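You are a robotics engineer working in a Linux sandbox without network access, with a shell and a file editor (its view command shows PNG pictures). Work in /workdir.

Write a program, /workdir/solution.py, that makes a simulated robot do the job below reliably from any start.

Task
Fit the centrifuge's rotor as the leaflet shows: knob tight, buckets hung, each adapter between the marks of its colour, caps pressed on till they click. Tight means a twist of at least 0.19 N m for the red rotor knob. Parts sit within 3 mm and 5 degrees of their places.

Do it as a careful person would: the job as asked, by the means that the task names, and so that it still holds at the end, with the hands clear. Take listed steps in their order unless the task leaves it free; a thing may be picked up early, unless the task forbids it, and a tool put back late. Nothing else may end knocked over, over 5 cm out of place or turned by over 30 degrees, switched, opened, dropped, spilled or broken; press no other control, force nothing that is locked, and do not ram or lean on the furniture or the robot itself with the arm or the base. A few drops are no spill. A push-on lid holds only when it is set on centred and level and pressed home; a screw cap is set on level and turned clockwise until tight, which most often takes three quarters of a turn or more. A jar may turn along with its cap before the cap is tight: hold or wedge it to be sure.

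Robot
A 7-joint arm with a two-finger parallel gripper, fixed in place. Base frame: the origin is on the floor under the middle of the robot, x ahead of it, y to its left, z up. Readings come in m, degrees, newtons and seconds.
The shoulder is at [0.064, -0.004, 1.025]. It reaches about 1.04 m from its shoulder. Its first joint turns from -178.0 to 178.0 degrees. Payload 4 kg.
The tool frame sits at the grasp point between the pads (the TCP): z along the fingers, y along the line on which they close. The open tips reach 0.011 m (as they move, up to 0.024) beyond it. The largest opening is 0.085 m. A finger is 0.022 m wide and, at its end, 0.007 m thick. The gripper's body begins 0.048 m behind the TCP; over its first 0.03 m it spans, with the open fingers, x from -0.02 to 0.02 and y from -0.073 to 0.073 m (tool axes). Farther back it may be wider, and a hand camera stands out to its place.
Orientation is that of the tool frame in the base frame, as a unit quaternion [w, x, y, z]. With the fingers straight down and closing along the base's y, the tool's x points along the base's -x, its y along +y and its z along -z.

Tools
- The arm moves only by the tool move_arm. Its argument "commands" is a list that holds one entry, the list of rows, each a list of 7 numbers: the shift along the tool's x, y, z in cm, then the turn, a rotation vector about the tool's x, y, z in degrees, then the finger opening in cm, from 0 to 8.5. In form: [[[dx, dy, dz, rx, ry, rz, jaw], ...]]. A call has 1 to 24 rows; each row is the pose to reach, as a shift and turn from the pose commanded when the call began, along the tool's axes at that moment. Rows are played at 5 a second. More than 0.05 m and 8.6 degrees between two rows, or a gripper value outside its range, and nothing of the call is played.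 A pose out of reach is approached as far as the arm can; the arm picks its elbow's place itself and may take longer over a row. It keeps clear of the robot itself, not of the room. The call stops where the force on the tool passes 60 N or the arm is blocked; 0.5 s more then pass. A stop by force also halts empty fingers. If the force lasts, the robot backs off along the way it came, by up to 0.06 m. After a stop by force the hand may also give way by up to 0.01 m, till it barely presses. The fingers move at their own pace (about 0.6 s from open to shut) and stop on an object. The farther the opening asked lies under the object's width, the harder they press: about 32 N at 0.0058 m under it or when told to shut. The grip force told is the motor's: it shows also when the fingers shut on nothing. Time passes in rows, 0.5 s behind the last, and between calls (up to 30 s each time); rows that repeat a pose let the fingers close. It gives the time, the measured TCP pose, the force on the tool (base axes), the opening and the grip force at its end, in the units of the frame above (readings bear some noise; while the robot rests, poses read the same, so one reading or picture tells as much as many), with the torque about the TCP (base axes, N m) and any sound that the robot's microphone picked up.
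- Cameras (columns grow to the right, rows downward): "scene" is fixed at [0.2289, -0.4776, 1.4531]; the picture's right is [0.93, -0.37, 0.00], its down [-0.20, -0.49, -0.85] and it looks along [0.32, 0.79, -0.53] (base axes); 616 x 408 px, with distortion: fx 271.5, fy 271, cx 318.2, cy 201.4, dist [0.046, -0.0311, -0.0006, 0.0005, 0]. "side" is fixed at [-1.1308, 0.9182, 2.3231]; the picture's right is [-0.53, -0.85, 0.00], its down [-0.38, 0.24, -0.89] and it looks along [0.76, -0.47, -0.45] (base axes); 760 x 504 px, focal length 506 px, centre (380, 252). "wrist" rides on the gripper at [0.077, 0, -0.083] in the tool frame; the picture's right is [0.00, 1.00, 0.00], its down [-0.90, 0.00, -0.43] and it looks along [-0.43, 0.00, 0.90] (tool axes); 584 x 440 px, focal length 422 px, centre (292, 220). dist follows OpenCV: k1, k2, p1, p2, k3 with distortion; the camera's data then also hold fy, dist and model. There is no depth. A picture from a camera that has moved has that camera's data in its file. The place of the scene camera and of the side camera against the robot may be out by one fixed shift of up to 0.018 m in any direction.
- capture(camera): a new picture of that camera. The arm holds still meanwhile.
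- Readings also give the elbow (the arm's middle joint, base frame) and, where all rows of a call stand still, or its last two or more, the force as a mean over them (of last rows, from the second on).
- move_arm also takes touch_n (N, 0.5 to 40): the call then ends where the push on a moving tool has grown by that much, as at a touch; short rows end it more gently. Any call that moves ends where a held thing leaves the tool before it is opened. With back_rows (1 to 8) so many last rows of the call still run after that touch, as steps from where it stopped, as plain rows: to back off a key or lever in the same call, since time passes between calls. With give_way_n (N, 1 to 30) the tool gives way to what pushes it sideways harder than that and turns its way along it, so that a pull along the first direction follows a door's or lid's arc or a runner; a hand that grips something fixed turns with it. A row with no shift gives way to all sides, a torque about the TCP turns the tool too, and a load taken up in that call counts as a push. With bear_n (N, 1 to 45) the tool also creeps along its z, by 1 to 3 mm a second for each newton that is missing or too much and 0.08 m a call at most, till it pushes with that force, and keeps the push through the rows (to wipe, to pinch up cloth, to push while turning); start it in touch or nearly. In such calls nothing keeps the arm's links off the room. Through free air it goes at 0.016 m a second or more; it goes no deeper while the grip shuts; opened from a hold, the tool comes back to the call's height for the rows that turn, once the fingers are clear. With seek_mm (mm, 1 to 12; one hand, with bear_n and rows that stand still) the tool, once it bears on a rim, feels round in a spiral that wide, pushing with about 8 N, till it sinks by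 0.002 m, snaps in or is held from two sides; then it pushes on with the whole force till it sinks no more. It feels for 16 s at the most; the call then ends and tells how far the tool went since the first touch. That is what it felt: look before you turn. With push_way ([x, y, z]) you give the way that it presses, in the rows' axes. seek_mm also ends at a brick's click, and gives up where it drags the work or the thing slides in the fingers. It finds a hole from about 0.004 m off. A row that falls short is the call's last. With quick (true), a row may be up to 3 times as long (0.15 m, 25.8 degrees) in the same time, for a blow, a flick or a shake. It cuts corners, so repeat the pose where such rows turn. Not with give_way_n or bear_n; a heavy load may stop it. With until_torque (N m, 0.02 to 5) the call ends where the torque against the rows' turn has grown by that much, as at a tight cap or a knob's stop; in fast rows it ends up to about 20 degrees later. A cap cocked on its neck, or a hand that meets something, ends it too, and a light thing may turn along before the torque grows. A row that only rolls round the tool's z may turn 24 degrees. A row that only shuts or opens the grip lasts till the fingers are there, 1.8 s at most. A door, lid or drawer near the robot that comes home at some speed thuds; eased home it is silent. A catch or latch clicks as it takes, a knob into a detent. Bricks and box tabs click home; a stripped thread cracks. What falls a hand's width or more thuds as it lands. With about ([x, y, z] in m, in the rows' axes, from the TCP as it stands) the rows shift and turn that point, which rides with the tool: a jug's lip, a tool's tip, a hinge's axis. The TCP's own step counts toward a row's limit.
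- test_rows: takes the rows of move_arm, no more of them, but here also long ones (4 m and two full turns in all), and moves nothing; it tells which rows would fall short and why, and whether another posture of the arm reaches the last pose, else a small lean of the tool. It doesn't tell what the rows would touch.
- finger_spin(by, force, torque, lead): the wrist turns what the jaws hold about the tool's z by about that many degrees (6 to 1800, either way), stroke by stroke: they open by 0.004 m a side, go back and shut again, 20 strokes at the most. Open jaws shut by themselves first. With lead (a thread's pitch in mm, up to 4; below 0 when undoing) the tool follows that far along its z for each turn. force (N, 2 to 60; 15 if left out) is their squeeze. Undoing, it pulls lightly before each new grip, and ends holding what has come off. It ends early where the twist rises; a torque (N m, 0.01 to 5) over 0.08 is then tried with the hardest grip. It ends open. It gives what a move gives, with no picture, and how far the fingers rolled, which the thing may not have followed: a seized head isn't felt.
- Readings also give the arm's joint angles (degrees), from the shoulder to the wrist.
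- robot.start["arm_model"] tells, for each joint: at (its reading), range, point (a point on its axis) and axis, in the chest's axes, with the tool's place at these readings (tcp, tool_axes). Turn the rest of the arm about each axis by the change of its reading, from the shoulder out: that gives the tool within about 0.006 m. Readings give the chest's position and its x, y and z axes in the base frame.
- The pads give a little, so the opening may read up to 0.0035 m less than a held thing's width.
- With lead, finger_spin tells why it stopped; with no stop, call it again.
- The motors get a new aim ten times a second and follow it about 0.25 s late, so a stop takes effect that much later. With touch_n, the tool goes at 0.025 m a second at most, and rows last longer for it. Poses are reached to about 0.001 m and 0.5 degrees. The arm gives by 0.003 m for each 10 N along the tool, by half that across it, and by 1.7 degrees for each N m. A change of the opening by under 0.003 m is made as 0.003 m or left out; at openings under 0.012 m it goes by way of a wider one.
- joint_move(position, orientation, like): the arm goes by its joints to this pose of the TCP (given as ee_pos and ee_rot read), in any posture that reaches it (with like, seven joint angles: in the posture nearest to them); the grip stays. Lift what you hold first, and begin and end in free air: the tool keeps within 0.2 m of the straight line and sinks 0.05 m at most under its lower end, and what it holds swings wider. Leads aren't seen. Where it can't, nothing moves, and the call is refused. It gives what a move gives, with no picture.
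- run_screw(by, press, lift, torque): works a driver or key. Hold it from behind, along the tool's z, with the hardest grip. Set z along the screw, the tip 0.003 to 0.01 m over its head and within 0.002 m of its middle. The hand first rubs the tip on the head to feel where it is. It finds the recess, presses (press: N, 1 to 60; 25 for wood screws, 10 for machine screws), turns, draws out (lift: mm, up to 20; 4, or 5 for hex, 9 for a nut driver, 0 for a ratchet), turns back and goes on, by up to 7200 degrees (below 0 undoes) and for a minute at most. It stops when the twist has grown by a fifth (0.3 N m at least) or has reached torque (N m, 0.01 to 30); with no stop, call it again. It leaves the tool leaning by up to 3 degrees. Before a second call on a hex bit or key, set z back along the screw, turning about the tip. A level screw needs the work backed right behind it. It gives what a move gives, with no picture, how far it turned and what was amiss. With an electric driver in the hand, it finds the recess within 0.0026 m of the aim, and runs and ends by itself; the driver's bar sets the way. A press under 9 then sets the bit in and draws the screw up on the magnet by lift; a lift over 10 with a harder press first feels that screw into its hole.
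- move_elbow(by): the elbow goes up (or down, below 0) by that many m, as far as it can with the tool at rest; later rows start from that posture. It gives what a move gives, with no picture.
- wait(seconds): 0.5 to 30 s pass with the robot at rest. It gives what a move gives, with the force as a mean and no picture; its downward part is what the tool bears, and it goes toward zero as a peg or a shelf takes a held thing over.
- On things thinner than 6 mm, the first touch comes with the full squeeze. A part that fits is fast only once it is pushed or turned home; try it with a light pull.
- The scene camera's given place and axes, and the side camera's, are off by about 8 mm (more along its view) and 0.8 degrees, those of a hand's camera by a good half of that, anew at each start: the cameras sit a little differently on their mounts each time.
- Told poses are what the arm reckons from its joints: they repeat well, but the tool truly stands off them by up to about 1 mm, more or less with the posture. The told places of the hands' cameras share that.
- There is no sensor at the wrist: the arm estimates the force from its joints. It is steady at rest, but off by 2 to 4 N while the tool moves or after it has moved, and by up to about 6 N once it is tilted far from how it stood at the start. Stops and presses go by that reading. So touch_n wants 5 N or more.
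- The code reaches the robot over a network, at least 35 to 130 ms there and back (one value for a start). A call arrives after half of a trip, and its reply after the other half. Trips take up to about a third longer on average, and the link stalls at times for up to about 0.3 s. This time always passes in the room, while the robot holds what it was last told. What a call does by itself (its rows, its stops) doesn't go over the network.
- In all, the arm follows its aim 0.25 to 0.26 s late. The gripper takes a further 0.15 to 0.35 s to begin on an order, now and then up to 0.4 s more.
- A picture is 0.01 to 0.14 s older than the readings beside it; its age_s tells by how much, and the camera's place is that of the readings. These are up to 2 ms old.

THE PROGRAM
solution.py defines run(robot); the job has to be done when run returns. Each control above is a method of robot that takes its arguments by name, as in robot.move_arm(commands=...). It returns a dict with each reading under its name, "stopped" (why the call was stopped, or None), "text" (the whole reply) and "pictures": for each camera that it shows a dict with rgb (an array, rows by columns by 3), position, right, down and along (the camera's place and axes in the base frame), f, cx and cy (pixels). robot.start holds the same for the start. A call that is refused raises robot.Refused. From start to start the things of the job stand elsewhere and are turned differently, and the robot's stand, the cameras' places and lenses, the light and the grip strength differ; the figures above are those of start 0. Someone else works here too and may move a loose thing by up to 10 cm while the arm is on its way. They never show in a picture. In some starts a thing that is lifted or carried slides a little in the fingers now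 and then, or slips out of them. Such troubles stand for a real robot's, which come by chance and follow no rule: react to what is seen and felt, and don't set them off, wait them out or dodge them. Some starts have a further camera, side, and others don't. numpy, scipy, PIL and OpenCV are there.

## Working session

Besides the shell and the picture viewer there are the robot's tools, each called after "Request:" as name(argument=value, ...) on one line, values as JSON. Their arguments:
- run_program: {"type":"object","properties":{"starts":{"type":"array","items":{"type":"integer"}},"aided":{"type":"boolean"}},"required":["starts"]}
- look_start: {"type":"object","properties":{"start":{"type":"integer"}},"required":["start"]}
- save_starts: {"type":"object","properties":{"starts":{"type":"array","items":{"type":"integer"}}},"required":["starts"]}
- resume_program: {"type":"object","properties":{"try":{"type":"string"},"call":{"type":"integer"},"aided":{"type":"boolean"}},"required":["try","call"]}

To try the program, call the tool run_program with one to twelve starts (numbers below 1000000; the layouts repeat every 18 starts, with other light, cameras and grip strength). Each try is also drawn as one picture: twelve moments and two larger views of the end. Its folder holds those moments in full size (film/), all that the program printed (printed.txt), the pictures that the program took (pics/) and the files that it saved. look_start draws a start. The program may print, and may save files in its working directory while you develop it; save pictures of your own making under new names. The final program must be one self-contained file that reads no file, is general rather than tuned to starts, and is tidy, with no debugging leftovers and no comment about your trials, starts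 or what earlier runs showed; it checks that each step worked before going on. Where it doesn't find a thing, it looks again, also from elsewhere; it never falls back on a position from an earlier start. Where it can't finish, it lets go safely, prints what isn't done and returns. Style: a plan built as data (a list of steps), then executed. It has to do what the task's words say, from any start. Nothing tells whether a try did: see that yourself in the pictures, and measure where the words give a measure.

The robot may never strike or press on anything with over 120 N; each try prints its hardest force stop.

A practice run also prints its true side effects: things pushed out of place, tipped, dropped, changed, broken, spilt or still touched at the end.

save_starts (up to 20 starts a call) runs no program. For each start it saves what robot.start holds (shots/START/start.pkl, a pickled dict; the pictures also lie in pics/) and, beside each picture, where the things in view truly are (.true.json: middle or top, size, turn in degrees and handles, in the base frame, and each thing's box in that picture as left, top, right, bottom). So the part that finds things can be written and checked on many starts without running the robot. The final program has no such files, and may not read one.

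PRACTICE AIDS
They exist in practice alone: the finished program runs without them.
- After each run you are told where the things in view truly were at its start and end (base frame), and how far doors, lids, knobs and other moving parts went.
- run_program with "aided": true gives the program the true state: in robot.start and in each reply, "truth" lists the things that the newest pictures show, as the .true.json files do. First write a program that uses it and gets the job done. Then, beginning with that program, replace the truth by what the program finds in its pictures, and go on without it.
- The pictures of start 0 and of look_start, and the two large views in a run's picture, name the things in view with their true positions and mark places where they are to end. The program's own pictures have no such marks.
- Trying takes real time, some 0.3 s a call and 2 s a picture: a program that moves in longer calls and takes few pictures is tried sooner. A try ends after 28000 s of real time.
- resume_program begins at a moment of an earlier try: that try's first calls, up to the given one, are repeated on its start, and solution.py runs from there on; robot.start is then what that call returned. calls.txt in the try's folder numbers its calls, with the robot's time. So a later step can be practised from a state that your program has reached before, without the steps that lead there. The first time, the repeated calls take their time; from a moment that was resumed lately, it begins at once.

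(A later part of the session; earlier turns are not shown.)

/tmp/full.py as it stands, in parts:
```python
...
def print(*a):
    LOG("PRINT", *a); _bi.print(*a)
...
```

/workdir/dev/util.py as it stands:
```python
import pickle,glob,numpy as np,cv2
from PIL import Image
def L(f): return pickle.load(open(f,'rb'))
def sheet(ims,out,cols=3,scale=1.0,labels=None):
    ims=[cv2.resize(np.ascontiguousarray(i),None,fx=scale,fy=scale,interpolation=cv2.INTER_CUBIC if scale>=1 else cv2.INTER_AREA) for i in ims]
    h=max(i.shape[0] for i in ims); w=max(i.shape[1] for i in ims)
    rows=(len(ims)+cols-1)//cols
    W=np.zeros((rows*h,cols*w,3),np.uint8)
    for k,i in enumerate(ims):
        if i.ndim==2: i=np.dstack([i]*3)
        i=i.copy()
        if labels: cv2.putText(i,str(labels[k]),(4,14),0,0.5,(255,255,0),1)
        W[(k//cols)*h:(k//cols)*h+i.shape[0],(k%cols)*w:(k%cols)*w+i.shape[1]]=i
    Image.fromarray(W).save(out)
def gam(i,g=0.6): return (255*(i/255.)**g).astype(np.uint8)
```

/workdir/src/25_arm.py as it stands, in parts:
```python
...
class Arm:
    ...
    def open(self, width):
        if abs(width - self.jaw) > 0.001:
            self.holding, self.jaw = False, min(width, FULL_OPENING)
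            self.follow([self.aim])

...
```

```bash
cd /workdir && cat src/80_job.py src/90_plan.py; cat /tmp/x.py; cat dev/trace.py dev/build.sh
```

```text
# ---------------------------------------------------------------- the work

# Where the camera hovers to see the bench, in the centrifuge's frame.
LOOKOUTS = ((0, 0.3), (0, -0.3), (0.12, 0.28), (0.1, -0.26), (-0.15, 0.25), (-0.15, -0.25), (-0.04, 0.45), (-0.06, -0.42))
KNOB_TORQUE, LEAST_TORQUE, THREAD_PITCH = 0.3, 0.19, 1.25
HARDEST_PRESS = 54
PRESS_SLANT = 0.12          # under load the arm gives outwards by this share of what it gives upwards


def looking_at(target, yaw, span, slant=0):
    """The tool pose from which the camera looks down at a point, its picture's top towards `yaw`."""
    camera = pose_of(target) @ turn("z", yaw - 90) @ turn("x", 180 - slant) @ shift(z=-span)
    return camera @ inv(CAMERA_ON_TOOL)


class Job:
    def __init__(self, robot):
        self.robot, self.arm, self.kinematics = robot, Arm(robot), Kinematics(robot.start)
        self.mount = np.eye(4)
        self.scene = self.planner = None
        self.held = None            # the part in the fingers, with its pose in the tool frame
        self.way_out = None         # where the tool can go back to in a straight line
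        self.tight, self.clicked = False, set()

    # ---- moving and looking

    def look(self):
        picture = self.robot.capture(camera="wrist")["pictures"]["wrist"]
        return View(picture, self.arm.opening, self.mount)

    def travel(self, tool):
        """Go through free air to a pose, around whatever is known to be in the way."""
        joints, self.way_out = self.kinematics.posture(tool), None
        if joints is None:
            raise Setback("a pose is out of reach")
        stops = [joints]
        if self.planner:
            points = hand_skin(round(self.arm.opening, 3))
            if self.arm.holding:
                points = np.vstack([points, self.held.skin])
            stops = self.planner.route(self.arm.joints, joints, points)
        if not (stops and all(self.arm.swing(self.kinematics.forward(stop)[0], stop) for stop in stops[:-1])
                and self.arm.swing(tool, joints)):
            if self.planner:
                self.planner.refused.append(tool)
            raise NoWay("there is no free way to a pose")

    def look_from(self, tools):
        """Pictures from those of the poses that the arm gets to."""
        for tool in tools:
            if self.planner.reaches(tool) and self.planner.room([tool], hand_skin(FULL_OPENING))[0] > ROOMY:
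                with suppress(NoWay):
                    self.travel(tool)
                    self.arm.open(FULL_OPENING)
                    yield self.look()

    def above(self, ahead, left, span, yaw=0, slant=0):
        """The tool pose for looking at a point of the bench that is given in the centrifuge's frame."""
        centrifuge = self.scene.centrifuge
        return looking_at(carry(centrifuge, (ahead, left, 0)), heading(centrifuge[:3, 0]) + yaw, span, slant)

    def locate(self, step):
        """Find the centrifuge, from several views of it the true seat of the wrist camera, and then the parts."""
        self.arm.open(FULL_OPENING)
        for bearing in (30, 0, 60, -30, -60):
            with suppress(NoWay):
                self.travel(looking_at(self.kinematics.shoulder + 0.5 * turn("z", bearing)[:3, 0], bearing, 1.32))
            first = self.look()
            centrifuge = find_centrifuge([first])
            if centrifuge is not None:
                break
        else:
            raise Setback("the centrifuge was not found")
        self.scene = Scene(centrifuge, {step.kind: step.count for step in PLAN if step.action is Job.fit})
        self.planner = Planner(self.kinematics, self.scene)
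        views = list(self.look_from([
            self.above(*LOOKOUTS[1], 0.5), self.above(-0.01, 0, 0.42, -80), self.above(0, 0.06, 0.33, -90, 25),
            self.above(-0.01, 0, 0.42), self.above(0, -0.06, 0.33, 90, 25), self.above(-0.01, 0, 0.42, 80),
            self.above(*LOOKOUTS[0], 0.5)]))
        mount, centrifuge = fit_mount([first] + views, spindle_outline, centrifuge)
        if len(views) < 5 or agreement(views[1:-1], spindle_outline, centrifuge) < 0.55:
            self.scene = self.planner = None
            raise Setback("the views of the spindle do not agree")
        self.mount, self.scene.centrifuge, self.scene.bench = mount, centrifuge, centrifuge[2, 3]
        for view in (views[0], views[-1]):
            self.scene.notice(view)
        if self.scene.missing():
            self.look_around()
        places = [part.pose[:3, 3] for part in self.scene.loose]
        self.scene.clear_spots = [(a + b) / 2 for a, b in combinations_with_replacement(places, 2)]

    def look_around(self):
        """Look over the bench, the near side first, from more and more places until every part is accounted for."""
        side = np.sign(within(self.scene.centrifuge, self.arm.aim[:3, 3])[1])
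        spots = sorted(LOOKOUTS, key=lambda spot: LOOKOUTS.index(spot) - 2 * (spot[1] * side > 0))
        for view in self.look_from(self.above(*spot, 0.5) for spot in spots):
            self.scene.notice(view)
            if not self.scene.missing():
                return

    def examine(self, part):
        """Settle from several sides how a part that has fallen lies."""
        kind, bearing = part.kind, heading(part.middle - self.kinematics.shoulder)
        along = heading(part.pose[:3, 2] + 0.01 * part.pose[:3, 0])
        spot = pose_of(np.r_[part.middle[:2], part.skin[:, 2].min()]) @ turn("z", along)
        poses = [spot @ turn("z", yaw) @ resting(kind, stance)
                 for yaw, stance in ((0, "upright"), (0, "inverted"), (0, "lying"), (180, "lying"))]
        end_on = bearing + wrapped(along - bearing, 180)
        yaws = [end_on, end_on + 180, end_on + 40, end_on - 40, bearing, bearing + 70, bearing - 70]
        tools = [looking_at(part.middle, yaw, 0.3, slant) for slant in (38, 20, 0, -20) for yaw in yaws]
        scores = np.zeros(len(poses))
        for view in islice(self.look_from(tools), 2):
            views = [self.scene.sight(view, part)]
            poses = [settle(views, kind, pose)[0] for pose in poses]
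            scores += [evidence(views, outline_of(kind), pose) for pose in poses]
        LOG("   examine", kind, scores)
        part.pose = poses[scores.argmax()]

    def look_at_held(self):
        """Measure how the held part sits in the fingers; gives its pose in the base frame."""
        view, kind = self.scene.sight(self.look()), self.held.kind
        pads = view.tool @ shift(z=tip_reach(self.arm.opening) - PAD_DEPTH)
        expected = inv(pads) @ view.tool @ self.held.pose
        spread = leeway((4, 1, 4), (1, 4, 4 * (kind == "rotor")))
        best, best_share = None, 0
        for slide, lean in product((0, 0.006, -0.004, 0.012), (0, -10, 10, -22, 22)):
            guess = pads @ shift(z=slide) @ turn("y", lean) @ expected
            pose, share = fit_pose([view], outline_of(kind), guess, spread, pads, (12, 8, 5, 3, 2, 1.5))
            if share > best_share:
                best, best_share = pose, share
            if share > 0.8:
                break
        if best_share < LEAST_AGREEMENT[kind] - 0.1:
            raise Setback(f"the {kind} does not show properly in the fingers")
        if kind == "bucket":
            turned, contrast = pin_direction([view], best)
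            if contrast > 0.3:
                best = turned
        self.held.pose = inv(view.tool) @ best
        LOG("   share", round(best_share, 2))
        return best

    # ---- taking and putting

    def places_for(self, kind):
        """The free places in the centrifuge for a part of this kind, in every turn that leaves it alike."""
        centrifuge, fitted = self.scene.centrifuge, self.scene.fitted
        if kind == "rotor":
            goals = [Goal(centrifuge @ shift(z=SHOULDER) @ turn("z", 90), STUD_TOP - SHOULDER)]
        elif kind == "knob":
            goals = [Goal(centrifuge @ shift(z=STUD_TOP - 0.004), 0.004)]
        else:
            goals = []
            for seat, colour in enumerate(SEAT_COLOURS):
                notches = fitted["rotor", None].pose @ turn("z", 90 * seat) @ shift(NOTCH_RADIUS)
                near_lid = 100 * within(centrifuge, notches[:3, 3])[0]
                if (kind, seat) in fitted:
                    continue
                if kind == "bucket":
                    foot = NOTCH_FLOOR + PIN_RADIUS - PIN_HEIGHT
                    goals.append(Goal(raised(notches, foot), ARM_TOP - foot, 0.001, near_lid, seat))
                    continue
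                mouth = pose_of(carry(fitted["bucket", seat].pose, UP * SHAPES["bucket"].height))
                if kind == "cap":
                    goals.append(Goal(raised(mouth, -0.005), 0.019, 0.0, near_lid, seat))
                elif SHAPES[kind].colour == colour:
                    goals.append(Goal(raised(mouth, -0.072), 0.072, 0.002, near_lid, seat))
        yaws = range(0, 360, 180 if kind in ("rotor", "bucket") else 20)
        return [replace(goal, pose=goal.pose @ turn("z", yaw)) for goal in goals for yaw in yaws]

    def bench_places(self, part, stance):
        """Poses in which a part can be put on a roomy spot of the bench near it."""
        spots = np.array(self.scene.clear_spots)
        rooms = self.scene.gap(spots + 0.02 * UP, part)
        merits = (200 * np.minimum(rooms, 0.08) - 15 * norm(spots - part.middle, axis=1)
                  - 30 * abs(norm((spots - self.kinematics.shoulder)[:, :2], axis=1) - 0.55))
        needed = 0.01 + norm(Part(part.kind, resting(part.kind, stance)).skin[:, :2], axis=1).max()
        rolls = [resting(part.kind, stance) @ turn("z", roll) for roll in range(0, 360, 10 if stance == "lying" else 360)]
        return [Goal(pose_of(spots[index]) @ turn("z", yaw) @ roll, 0.005, merit=merits[index])
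                for index in [index for index in np.argsort(-merits) if rooms[index] > needed][:3]
                for yaw in range(0, 360, 20) for roll in rolls]

    def choose(self, kind, goals):
        """The best grasp for taking a part of this kind to its place or, failing that, to a better pose on the bench."""
        parts = [part for part in self.scene.loose if part.kind == kind]
        grasps = [self.planner.transfer(part, goals) for part in parts if tilt(part.pose) < 20]
        if any(grasps):
            return max(filter(None, grasps), key=lambda grasp: grasp.merit), None
        for part in parts:
            if tilt(part.pose) > 20:
                self.examine(part)
            stance = "lying" if tilt(part.pose) > 135 else "upright"
            leans = [lean + 180 * (stance == "lying") for lean in range(-50, 51, 10)]
            grasp = self.planner.transfer(part, self.bench_places(part, stance), wrapped(np.array(leans)))
            if grasp:
                return grasp, stance
        raise Setback(f"no {kind} was found that can be taken")

    def take(self, grasp):
        """Come down on a part, watching that it stays where it was, grip it and lift it."""
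        arm, part = self.arm, grasp.part
        grip = inv(part.pose) @ grasp.tool

        def watch():
            self.scene.notice(self.look())
            moved = distance(part.pose @ grip, grasp.tool)
            grasp.tool = pose_of((part.pose @ grip)[:3, 3], grasp.tool[:3, :3])
            if part not in self.scene.loose or self.planner.room([grasp.tool], hand_skin(grasp.opening), part)[0] < 0:
                raise Setback(f"things have moved around the {part.kind}")
            return moved

        self.travel(grasp.backed(self.planner.lift_length(grasp)))
        self.way_out = arm.aim
        arm.open(grasp.opening)
        watch()
        arm.line(grasp.backed(0.04))
        watch()
        if not arm.feel(grasp.tool):
            raise Setback(f"the fingers met something on the way to the {part.kind}")
        if watch() > 0.002:
            arm.feel(grasp.tool)
        arm.shut()
        if abs(arm.opening + 0.001 - grip_width(part.kind)) > 0.004:
            arm.open(grasp.opening)
            raise Setback(f"the fingers did not close on the {part.kind}")
        self.scene.loose.remove(part)
        self.held, arm.holding = Part(part.kind, inv(grasp.tool) @ part.pose), True
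        arm.line(raised(grasp.tool, 0.006))
        arm.line(self.way_out)
        self.look_at_held()

    def put(self, goal):
        """Carry the held part over a place, lower it by feel, and let go once a picture shows it down."""
        arm, held = self.arm, self.held
        self.travel(raised(goal.pose, self.planner.hover(goal.pose)) @ inv(held.pose))
        self.way_out = arm.aim
        entry = raised(goal.pose, goal.way_in + 0.005)
        self.look_at_held()
        for _ in range(6):
            arm.line(entry @ inv(held.pose), 0.08)
            if norm((self.look_at_held() - entry)[:2, 3]) > 0.001:
                arm.line(entry @ inv(held.pose))
            arm.heard = ""
            arm.feel(raised(goal.pose, -0.006) @ inv(held.pose), 0.009 + goal.slack)
            if self.look_at_held()[2, 3] < goal.pose[2, 3] + goal.slack + 0.0028:
                break
            arm.line(raised(arm.aim, 0.004))
        else:
            raise Setback(f"the {held.kind} does not go down into its place")
        arm.open(grip_width(held.kind) + RELEASE)
        arm.line(raised(arm.aim, 0.045))

    def fit(self, step):
        """Fetch one part, gripping it anew on the bench if need be, and put it in its place."""
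        kind, goals = step.kind, self.places_for(step.kind)
        for _ in range(6):
            stance = None
            if not self.arm.holding:
                grasp, stance = self.choose(kind, goals)
                self.take(grasp)
            goal = None if stance else self.planner.best_goal(kind, self.held.pose, goals)
            if goal:
                break
            self.put_aside(stance or "upright")
        else:
            raise Setback(f"no grip on the {kind} leaves room to put it in")
        self.put(goal)
        self.scene.fitted[kind, goal.seat] = Part(kind, goal.pose)
        self.scene.wanted[kind] -= 1
        if kind == "cap" and "snap" in self.arm.heard:
            self.clicked.add(goal.seat)
        self.inspect()

    def put_aside(self, stance):
        part = Part(self.held.kind, self.arm.aim @ self.held.pose)
        goal = self.planner.best_goal(part.kind, self.held.pose, self.bench_places(part, stance))
        if goal is None:
            raise Setback(f"there is no room to put the {part.kind} down")
        self.put(goal)
        self.scene.loose.append(Part(part.kind, goal.pose))

    def inspect(self):
        """Measure the fitted parts from above."""
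        centrifuge, fitted = self.scene.centrifuge, self.scene.fitted
        view = next(self.look_from([self.above(0, 0, span) for span in (0.34, 0.38, 0.42)]))
        for key, part in fitted.items():
            if key[0] != "cap" and ("cap", key[1]) in fitted:
                continue
            sight = self.scene.sight(view, part)
            top = pose_of(carry(part.pose, UP * SHAPES[part.kind].height))
            spread = leeway(3, (0, 0, 3 * (part.kind == "rotor")))
            pose, share = fit_pose([sight], outline_of(part.kind), part.pose, spread, top)
            LOG("   inspect", key, round(share, 2), vec(inv(centrifuge) @ pose))
            if share > 0.4:
                part.pose = shift(z=part.pose[2, 3] - pose[2, 3]) @ pose

    def tighten(self, step):
        """Screw the knob down until it resists with the torque asked for."""
        arm, knob, grip = self.arm, self.scene.fitted["knob", None], grip_on("knob", 0, 0)
        tool = pose_of(np.r_[self.scene.centrifuge[:2, 3], knob.pose[2, 3]], self.scene.centrifuge[:3, :3]) @ grip
        self.travel(raised(tool, 0.04))
        self.way_out = arm.aim
        arm.open(grip_width("knob") + 0.016)
        arm.feel(tool)
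        for _ in range(12):
            reading = self.robot.finger_spin(by=360, force=20, torque=KNOB_TORQUE, lead=THREAD_PITCH)
            arm.note(reading, np.eye(4))
            LOG("   spin", reading["fingers rolled"], reading["stopped"])
            if "torque" in str(reading["stopped"]):
                break
        else:
            raise Setback("the knob does not get tight")
        knob.pose = self.scene.centrifuge @ shift(z=SHOULDER + SHAPES["rotor"].height)
        arm.line(raised(arm.aim, 0.05))
        self.tight = True
        self.inspect()

    def press(self, step):
        """Press a cap down with the shut fingers until it clicks."""
        arm, fitted = self.arm, self.scene.fitted
        seat = min(set(range(step.count)) - self.clicked)
        top = carry(fitted["cap", seat].pose, UP * SHAPES["cap"].height)
        notches = fitted["rotor", None].pose @ turn("z", 90 * seat) @ shift(NOTCH_RADIUS)
        spot = raised(notches, top[2] - notches[2, 3] + tip_reach(0))
        tools = [spot @ turn("z", yaw) @ turn("x", 180) for yaw in range(0, 360, 15)]
        rooms = self.planner.room([raised(tool, 0.004) for tool in tools], hand_skin(0.0))
        tool = min((tool for tool, room in zip(tools, rooms) if room > ROOMY), key=self.planner.twist)
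        arm.shut()
        self.travel(raised(tool, 0.02))
        self.way_out, arm.heard, idle = arm.aim, "", arm.force
        arm.line(tool, 0.03)
        outward = turn("z", heading(top - self.kinematics.shoulder))[:3, 0]
        for depth in np.arange(0.005, 0.045, 0.002):
            steady = arm.line(shift(*(-UP - PRESS_SLANT * outward) * depth) @ tool, 0.01)
            if "snap" in arm.heard or not steady or (arm.force - idle)[2] > HARDEST_PRESS:
                break
        LOG("   press", seat, round(depth, 3), (arm.force - idle).round(1), vec(inv(tool) @ arm.pose))
        arm.line(tool, 0.03)
        arm.line(self.way_out)
        if "snap" not in arm.heard:
            raise Setback("the cap did not click")
        self.clicked.add(seat)
        if len(self.clicked) == step.count:
            self.inspect()

    def regroup(self):
        """After a setback, get the hand clear and look at the bench afresh."""
        if self.way_out is not None:
            self.arm.line(self.way_out)
        if self.scene and not self.arm.holding:
            self.look_around()

    def is_done(self, step):
        if step.action is Job.fit:
            return self.scene is not None and self.scene.wanted[step.kind] == 0
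        return {Job.locate: self.scene is not None, Job.tighten: self.tight,
                Job.press: len(self.clicked) == step.count}[step.action]


# ---------------------------------------------------------------- the plan

@dataclass(frozen=True)
class Step:
    title: str
    action: callable
    kind: str = None
    count: int = 1


PLAN = [
    Step("find the centrifuge and the parts", Job.locate),
    Step("set the rotor on the spindle", Job.fit, "rotor"),
    Step("set the knob on the stud", Job.fit, "knob"),
    Step("tighten the knob", Job.tighten),
    Step("hang the buckets", Job.fit, "bucket", 4),
    Step("put the blue adapters between the blue marks", Job.fit, "blue adapter", 2),
    Step("put the yellow adapters between the yellow marks", Job.fit, "yellow adapter", 2),
    Step("set the caps on", Job.fit, "cap", 4),
    Step("press the caps till they click", Job.press, "cap", 4),
]
MOST_SETBACKS_IN_A_ROW = 5


def run(robot):
    job, setbacks = Job(robot), 0
    while setbacks < MOST_SETBACKS_IN_A_ROW:
        step = next((step for step in PLAN if not job.is_done(step)), None)
        if step is None:
            break
        try:
            if setbacks:
                job.regroup()
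            LOG("STEP", step.title)
            step.action(job, step)
            setbacks = 0
        except Setback as setback:
            print(f"{step.title}: {setback}")
            setbacks += 1
    left = [step.title for step in PLAN if not job.is_done(step)]
    print("Not done: " + left[0] if left else "Done.")
def run(robot):
    a=Arm(_Spy(robot)); a.jaw=.047; a.shut(); a.wait(.5); m0=a.reading['moment'][2]; t=a.aim
    for d in (0.5,1,1.5,2,2.5,3,4,5,7,10,14,20):
        a.line(t@turn('z',d)); print(d,round(a.reading['moment'][2]-m0,2),vec(inv(t)@a.pose)[5],a.reading.get('heard'))
    a.open(.05); a.line(raised(a.aim,.05)); print([x for x in robot.capture(camera='wrist')['truth'] if x['name'] in('rotor','red rotor knob')])


# ---- development tracing (not part of the final program)
import pickle as _pk, builtins as _bi, time as _time, traceback as _tb
np.set_printoptions(precision=4, suppress=True, linewidth=200)
_log = open("log.txt", "w")
def LOG(*a):
    _bi.print(*a, file=_log); _log.flush()
def print(*a):
    LOG("PRINT", *a); _bi.print(*a)
def vec(T): return np.r_[T[:3,3]*1000,np.degrees(Rotation.from_matrix(T[:3,:3]).as_rotvec())].round(1)
class _Spy:
    def __init__(s, r): s._r = r; s.start = r.start; s.Refused = r.Refused; s.n = 0; s.last = r.start
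    def __getattr__(s, name):
        def call(**kw):
            s.n += 1
            r = getattr(s._r, name)(**kw)
            if name == "capture":
                d = dict(r["pictures"][kw["camera"]]); d["w"] = s.last["grip_width"]; d["truth"] = r.get("truth")
                d["rgb"] = cv2.imencode(".png", np.ascontiguousarray(d["rgb"]))[1]; d.update(_state())
                _pk.dump(d, open("%04d.pkl" % s.n, "wb")); LOG(s.n, "capture", [f.name for f in _tb.extract_stack()[-5:-2]])
            else:
                s.last = r
                LOG(s.n, name, {k: v for k, v in kw.items() if k not in ("commands", "position", "orientation", "like")} or "", "t", r["t"], r["ee_pos"], "F", r["force"], "M", r["moment"][2], "w", r["grip_width"], "q", [round(x) for x in r["joint angles"]], r.get("heard") or "", (r["stopped"] or "")[:60])
            return r
        return call
_job = [None]
def _state():
    j = _job[0]; sc = j.scene; P = lambda p: p and (p.kind, p.pose)
    return dict(mount=j.mount, aim=j.arm.aim, holding=j.arm.holding, jaw=j.arm.jaw, q=j.arm.joints, held=P(j.held), clicked=set(j.clicked), step=_step[0],
                scene=sc and dict(centrifuge=sc.centrifuge, wanted=dict(sc.wanted), loose=[P(p) for p in sc.loose], fitted={k: P(p) for k, p in sc.fitted.items()}, clear_spots=sc.clear_spots))
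_init = Job.__init__
def _init2(self, robot): _init(self, robot); _job[0] = self
Job.__init__ = _init2
_step = [None]; _LOG = LOG
def LOG(*a):
    if a[0] == "STEP": _step[0] = a[1]
    _LOG(*a)
def _wrap(cls, name, after):
    f = getattr(cls, name)
    def g(self, *a, **k):
        r = f(self, *a, **k); after(self, r, *a); return r
    g.__name__ = name
    setattr(cls, name, g)
_wrap(Job, "look_at_held", lambda j, r, *a: LOG("   held", j.held.kind, "in cf", vec(inv(j.scene.centrifuge) @ r), "in hand", (j.held.middle * 1000).round(1), np.degrees(j.held.pose[:2, 2]).round(1)))
_wrap(Scene, "notice", lambda s, r, *a: LOG("   loose", " ".join("%s(%d,%d%s)" % (p.kind[:3], *(within(s.centrifuge, p.middle)[:2] * 1000), "" if tilt(p.pose) < 3 else " t%d" % tilt(p.pose)) for p in s.loose), "missing", dict(s.missing())))
_wrap(Planner, "transfer", lambda p, g, part, *a: LOG("   grasp", part.kind, (within(p.scene.centrifuge, part.middle) * 1000).round(), g and "merit %.1f lean %.0f twist %.0f open %.3f away %s" % (g.merit, 180 - tilt(g.tool), p.twist(g.tool), g.opening, g.away.round(2))))
_run = run
def run(robot):
    t = _time.process_time(); spy = _Spy(robot)
    try: _run(spy)
    except Exception: LOG(_tb.format_exc()); raise
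    finally: _bi.print("calls", spy.n, "cpu", round(_time.process_time() - t))
#!/bin/bash
cd /workdir; cat src/*.py dev/trace.py "$@" > solution.py; python -m pyflakes solution.py 2>/dev/null | head; python -c "compile(open('solution.py').read(),'s','exec')"; wc -l solution.py
```

Request:
resume_program(try="010_start3", call=79, aided=true)

```text
start 3: the program ran to its end; ended at 317 s after 17 calls; force stops 0; side effects: none; picture: runs/011_start3/film.png
truly, at the start (base frame, m): rotor middle [0.3, 0.433, 0.755], turned 142.0 degrees; rotor bucket middle [0.565, 0.058, 0.778], turned 87.0 degrees; yellow tube adapter middle [0.435, 0.492, 0.783], turned -59.0 degrees; rotor bucket middle [0.614, -0.022, 0.778], turned -58.0 degrees; blue tube adapter middle [0.394, 0.544, 0.783], turned 134.0 degrees; rotor bucket middle [0.643, 0.119, 0.778], turned 123.0 degrees; yellow tube adapter middle [0.345, 0.651, 0.783], turned -58.0 degrees; rotor bucket middle [0.689, 0.06, 0.778], turned -43.0 degrees; blue tube adapter middle [0.234, 0.561, 0.783], turned -54.0 degrees; red rotor knob middle [0.129, 0.486, 0.75], turned 94.0 degrees; green bucket cap middle [0.71, 0.175, 0.753], turned 8.0 degrees; green bucket cap middle [0.817, 0.117, 0.753], turned -53.0 degrees; green bucket cap middle [0.655, -0.114, 0.753], turned -58.0 degrees; green bucket cap middle [0.778, -0.03, 0.753], turned -76.0 degrees
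truly, at the end (base frame, m): rotor middle [0.506, 0.284, 0.847], turned 130.0 degrees; rotor bucket middle [0.565, 0.058, 0.778], turned 87.0 degrees; yellow tube adapter middle [0.435, 0.492, 0.783], turned -59.0 degrees; rotor bucket middle [0.614, -0.022, 0.778], turned -58.0 degrees; blue tube adapter middle [0.394, 0.544, 0.783], turned 134.0 degrees; yellow tube adapter middle [0.345, 0.651, 0.783], turned -58.0 degrees; blue tube adapter middle [0.234, 0.561, 0.783], turned -54.0 degrees; red rotor knob middle [0.506, 0.284, 0.872], turned 45.0 degrees; green bucket cap middle [0.71, 0.175, 0.753], turned 8.0 degrees; green bucket cap middle [0.817, 0.117, 0.753], turned -53.0 degrees; green bucket cap middle [0.655, -0.114, 0.753], turned -58.0 degrees; green bucket cap middle [0.778, -0.03, 0.753], turned -76.0 degrees; swing-out centrifuge lid middle [0.648, 0.406, 1.038], turned to 115.0 degrees (shut 0.0, open 115.0)
truly, parts that move: swing-out centrifuge lid turns from 0 (shut) to 115 (open) degrees: 115 at the start, 115 to 115 on the way, 115 at the end
0.5 0.19 0.1 None
1 0.19 0.2 None
1.5 0.27 0.6 None
2 0.22 1.1 None
2.5 0.29 1.5 None
3 0.35 2.4 None
4 0.32 3.2 None
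5 0.58 3.8 None
7 0.68 5.6 None
10 0.73 8.8 None
14 0.58 12.9 None
20 0.44 19.1 None
[{'name': 'rotor', 'centre': [0.506, 0.284, 0.847], 'size': [0.15, 0.15, 0.03], 'yaw': 130.0, 'tilt': 0, 'foot_top_z': [0.832, 0.862]}, {'name': 'red rotor knob', 'centre': [0.506, 0.284, 0.872], 'size': [0.032, 0.032, 0.02], 'yaw': 45.0, 'tilt': 0, 'foot_top_z': [0.862, 0.882]}]
```

```bash
cd /workdir && ls runs/010_start3 | grep -v pkl; sed -n '/STEP tighten/,/STEP hang/p' runs/010_start3/log.txt | cut -c1-330 | head -40; python - <<'E'
import pickle,glob
for f in sorted(glob.glob('runs/010_start3/0*.pkl')):
    d=pickle.load(open(f,'rb'))
    k=[x for x in d['truth'] or [] if 'knob' in x['name']]
    n=int(f[-8:-4])
    if k and 55<n<120: print(f,k)
E
```

```text
calls.txt
film
film.png
log.txt
pics
printed.txt
solution.py
STEP tighten the knob
71 joint_move  t 103.8 [0.5059, 0.2855, 0.937] F [-0.6, 2.2, -0.2] M 0.16 w 0.0851 q [32, 35, -1, 79, 0, 66, -2]  
72 move_arm  t 105.2 [0.5064, 0.2845, 0.9368] F [0.2, 0.9, 0.4] M 0.11 w 0.0483 q [32, 35, -1, 78, 0, 67, -2]  
73 move_arm {'touch_n': 6} t 107.5 [0.5064, 0.2847, 0.8959] F [1.5, -0.2, 3.1] M 0.18 w 0.0479 q [32, 38, -1, 82, 0, 61, -2]  
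74 finger_spin {'by': 360, 'force': 20, 'torque': 0.3, 'lead': 1.25} t 130.7 [0.5052, 0.2849, 0.8955] F [1.6, 0.7, -0.2] M 0.17 w 0.0458 q [56, 42, 40, 83, -28, 66, -161]  
75 finger_spin {'by': 360, 'force': 20, 'torque': 0.3, 'lead': 1.25} t 163.3 [0.5051, 0.2848, 0.8938] F [-0.2, 0.7, -0.2] M 0.18 w 0.0469 q [55, 42, 39, 83, -27, 66, -161]  
76 finger_spin {'by': 360, 'force': 20, 'torque': 0.3, 'lead': 1.25} t 195.9 [0.5046, 0.2844, 0.8924] F [2.4, 1.5, 1.2] M 0.11 w 0.0458 q [54, 41, 38, 83, -27, 65, -161]  
77 finger_spin {'by': 360, 'force': 20, 'torque': 0.3, 'lead': 1.25} t 228.8 [0.505, 0.2845, 0.8916] F [1.1, 0.1, -0.9] M 0.06 w 0.0458 q [54, 41, 38, 84, -27, 64, -161]  
78 finger_spin {'by': 360, 'force': 20, 'torque': 0.3, 'lead': 1.25} t 261.8 [0.5049, 0.2847, 0.891] F [-0.7, -0.7, 0.1] M 0.04 w 0.0458 q [55, 41, 40, 84, -28, 64, -160]  
79 finger_spin {'by': 360, 'force': 20, 'torque': 0.3, 'lead': 1.25} t 302.4 [0.5048, 0.2856, 0.8904] F [0.7, 0.9, 0.6] M 0.12 w 0.0473 q [46, 38, 23, 84, -16, 61, -106]  the twist at the wrist rose to the torque asked for
80 move_arm  t 303.1 [0.5048, 0.2857, 0.8905] F [0.6, 1.0, 0.6] M 0.12 w 0.0473 q [46, 38, 23, 84, -16, 61, -106]  
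81 move_arm  t 304.3 [0.505, 0.2855, 0.9412] F [1.7, -1.0, -0.4] M 0.07 w 0.0473 q [46, 35, 24, 79, -14, 68, -108]  
82 joint_move  t 311.4 [0.48, 0.2631, 0.9723] F [0.5, 1.2, 0.4] M 0.21 w 0.0473 q [26, 15, -3, 110, -8, 30, 18]  
83 move_arm  t 312.7 [0.4799, 0.2632, 0.9715] F [0.5, 1.2, 1.2] M 0.23 w 0.0851 q [26, 15, -3, 110, -8, 30, 18]  
84 capture ['run', 'tighten', 'inspect']
   inspect ('rotor', None) 1.0 [ 0.2  0.3 92.7 -0.   0.  89.9]
   inspect ('knob', None) 1.0 [ -0.3   0.5 122.8   0.   -0.    0. ]
STEP hang bucket 1
runs/010_start3/0057.pkl [{'name': 'red rotor knob', 'centre': [0.505, 0.283, 0.888], 'size': [0.032, 0.032, 0.02], 'yaw': 46.0, 'tilt': 1, 'foot_top_z': [0.877, 0.898]}]
runs/010_start3/0059.pkl [{'name': 'red rotor knob', 'centre': [0.505, 0.285, 0.888], 'size': [0.032, 0.032, 0.02], 'yaw': 45.0, 'tilt': 2, 'foot_top_z': [0.877, 0.898]}]
runs/010_start3/0061.pkl [{'name': 'red rotor knob', 'centre': [0.505, 0.284, 0.888], 'size': [0.032, 0.032, 0.02], 'yaw': 45.0, 'tilt': 1, 'foot_top_z': [0.878, 0.899]}]
runs/010_start3/0063.pkl [{'name': 'red rotor knob', 'centre': [0.505, 0.283, 0.888], 'size': [0.032, 0.032, 0.02], 'yaw': 45.0, 'tilt': 1, 'foot_top_z': [0.877, 0.898]}]
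runs/010_start3/0065.pkl [{'name': 'red rotor knob', 'centre': [0.506, 0.284, 0.88], 'size': [0.032, 0.032, 0.02], 'yaw': 45.0, 'tilt': 0, 'foot_top_z': [0.87, 0.89]}]
runs/010_start3/0070.pkl [{'name': 'red rotor knob', 'centre': [0.506, 0.284, 0.88], 'size': [0.032, 0.032, 0.02], 'yaw': 45.0, 'tilt': 0, 'foot_top_z': [0.87, 0.89]}]
runs/010_start3/0084.pkl [{'name': 'red rotor knob', 'centre': [0.506, 0.284, 0.872], 'size': [0.032, 0.032, 0.02], 'yaw': 49.0, 'tilt': 0, 'foot_top_z': [0.862, 0.882]}]
runs/010_start3/0087.pkl [{'name': 'red rotor knob', 'centre': [0.506, 0.284, 0.872], 'size': [0.032, 0.032, 0.02], 'yaw': 49.0, 'tilt': 0, 'foot_top_z': [0.862, 0.882]}]
runs/010_start3/0089.pkl [{'name': 'red rotor knob', 'centre': [0.506, 0.284, 0.872], 'size': [0.032, 0.032, 0.02], 'yaw': 49.0, 'tilt': 0, 'foot_top_z': [0.862, 0.882]}]
runs/010_start3/0091.pkl [{'name': 'red rotor knob', 'centre': [0.506, 0.284, 0.872], 'size': [0.032, 0.032, 0.02], 'yaw': 49.0, 'tilt': 0, 'foot_top_z': [0.862, 0.882]}]
runs/010_start3/0095.pkl [{'name': 'red rotor knob', 'centre': [0.506, 0.284, 0.872], 'size': [0.032, 0.032, 0.02], 'yaw': 49.0, 'tilt': 0, 'foot_top_z': [0.862, 0.882]}]
runs/010_start3/0097.pkl [{'name': 'red rotor knob', 'centre': [0.506, 0.284, 0.872], 'size': [0.032, 0.032, 0.02], 'yaw': 49.0, 'tilt': 0, 'foot_top_z': [0.862, 0.882]}]
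runs/010_start3/0099.pkl [{'name': 'red rotor knob', 'centre': [0.506, 0.284, 0.872], 'size': [0.032, 0.032, 0.02], 'yaw': 49.0, 'tilt': 0, 'foot_top_z': [0.862, 0.882]}]
runs/010_start3/0101.pkl [{'name': 'red rotor knob', 'centre': [0.506, 0.284, 0.872], 'size': [0.032, 0.032, 0.02], 'yaw': 49.0, 'tilt': 0, 'foot_top_z': [0.862, 0.882]}]
runs/010_start3/0103.pkl [{'name': 'red rotor knob', 'centre': [0.506, 0.284, 0.872], 'size': [0.032, 0.032, 0.02], 'yaw': 49.0, 'tilt': 0, 'foot_top_z': [0.862, 0.882]}]
runs/010_start3/0108.pkl [{'name': 'red rotor knob', 'centre': [0.506, 0.284, 0.872], 'size': [0.032, 0.032, 0.02], 'yaw': 49.0, 'tilt': 0, 'foot_top_z': [0.862, 0.882]}]
runs/010_start3/0111.pkl [{'name': 'red rotor knob', 'centre': [0.506, 0.284, 0.872], 'size': [0.032, 0.032, 0.02], 'yaw': 49.0, 'tilt': 0, 'foot_top_z': [0.862, 0.882]}]
runs/010_start3/0113.pkl [{'name': 'red rotor knob', 'centre': [0.506, 0.284, 0.872], 'size': [0.032, 0.032, 0.02], 'yaw': 49.0, 'tilt': 0, 'foot_top_z': [0.862, 0.882]}]
runs/010_start3/0115.pkl [{'name': 'red rotor knob', 'centre': [0.506, 0.284, 0.872], 'size': [0.032, 0.032, 0.02], 'yaw': 49.0, 'tilt': 0, 'foot_top_z': [0.862, 0.882]}]
runs/010_start3/0119.pkl [{'name': 'red rotor knob', 'centre': [0.506, 0.284, 0.872], 'size': [0.032, 0.032, 0.02], 'yaw': 49.0, 'tilt': 0, 'foot_top_z': [0.862, 0.882]}]
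```

```bash
cd /workdir && dev/build.sh; cat dev/lib.py dev/show.py dev/ed.py
```

```text
1492 solution.py
import glob,sys
sys.path.insert(0,'/workdir/dev')
from util import *
SRC=''.join(open(f).read() for f in sorted(glob.glob('/workdir/src/*.py')))
open('/tmp/sol_mod.py','w').write(SRC)
sys.path.insert(0,'/tmp'); sys.dont_write_bytecode=True
import sol_mod
from sol_mod import *
np.set_printoptions(precision=4,suppress=True,linewidth=170)
def V(f,mount=np.eye(4)):
    d=L(f); v=View(d,d['w'],mount); v.d=d; v.name=f.split('/')[-1]; return v
def draw(v,items,scale=1):
    im=cv2.resize(v.d['rgb'],None,fx=scale,fy=scale,interpolation=cv2.INTER_CUBIC)
    for outline,pose in items:
        for e in outline(v,pose):
            P=carry(pose,e.points)
            for u,ok in zip(v.project(P),v.shows(P)):
                cv2.circle(im,tuple(int(x) for x in np.clip(np.round(((u+.5)*scale-.5)*16),-1e6,1e6)),12,(255,0,255) if ok else (255,128,0),-1,cv2.LINE_AA,4)
    return im
def vec(T): return np.r_[T[:3,3]*1000,np.degrees(Rotation.from_matrix(T[:3,:3]).as_rotvec())].round(2)
KIND={'rotor':'rotor','rotor bucket':'bucket','green bucket cap':'cap','blue tube adapter':'blue adapter','yellow tube adapter':'yellow adapter','red rotor knob':'knob'}
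def W(f):
    """view + scene from a traced run"""
    d=L(f); d['rgb']=cv2.imdecode(d['rgb'],1); v=View(d,d['w'],d['mount']); v.d=d; v.name=f.split('/')[-1][:-4]
    s=d['scene']; v.scene=None
    if s:
        sc=v.scene=Scene(s['centrifuge'],Counter(s['wanted']).elements()); sc.loose=[Part(*p) for p in s['loose']]; sc.fitted={k:Part(*p) for k,p in s['fitted'].items()}; sc.clear_spots=s['clear_spots']
    return v
import sys; sys.path.insert(0,'/workdir/dev')
from lib import *
ims=[];lab=[];run=None
for a in sys.argv[1:]:
    if '_' in a: run=a; continue
    v=W(f'/workdir/runs/{run}/{int(a):04d}.pkl'); ims.append(gam(v.d['rgb'],.8)); lab.append(run+' '+a)
sheet(ims,'/workdir/v/a.png',min(3,len(ims)),1.0,lab)
import glob
def _find(old):
    fs=[f for f in sorted(glob.glob('/workdir/src/*.py')) if old in open(f).read()]
    assert len(fs)==1 and open(fs[0]).read().count(old)==1,(fs,old)
    return fs[0],open(fs[0]).read()
def rep(old,new):
    f,s=_find(old); open(f,'w').write(s.replace(old,new))
def span(a,b,new):
    f,s=_find(a); i=s.index(a); j=s.index(b,i+1) if b else len(s); open(f,'w').write(s[:i]+new+s[j:])
```

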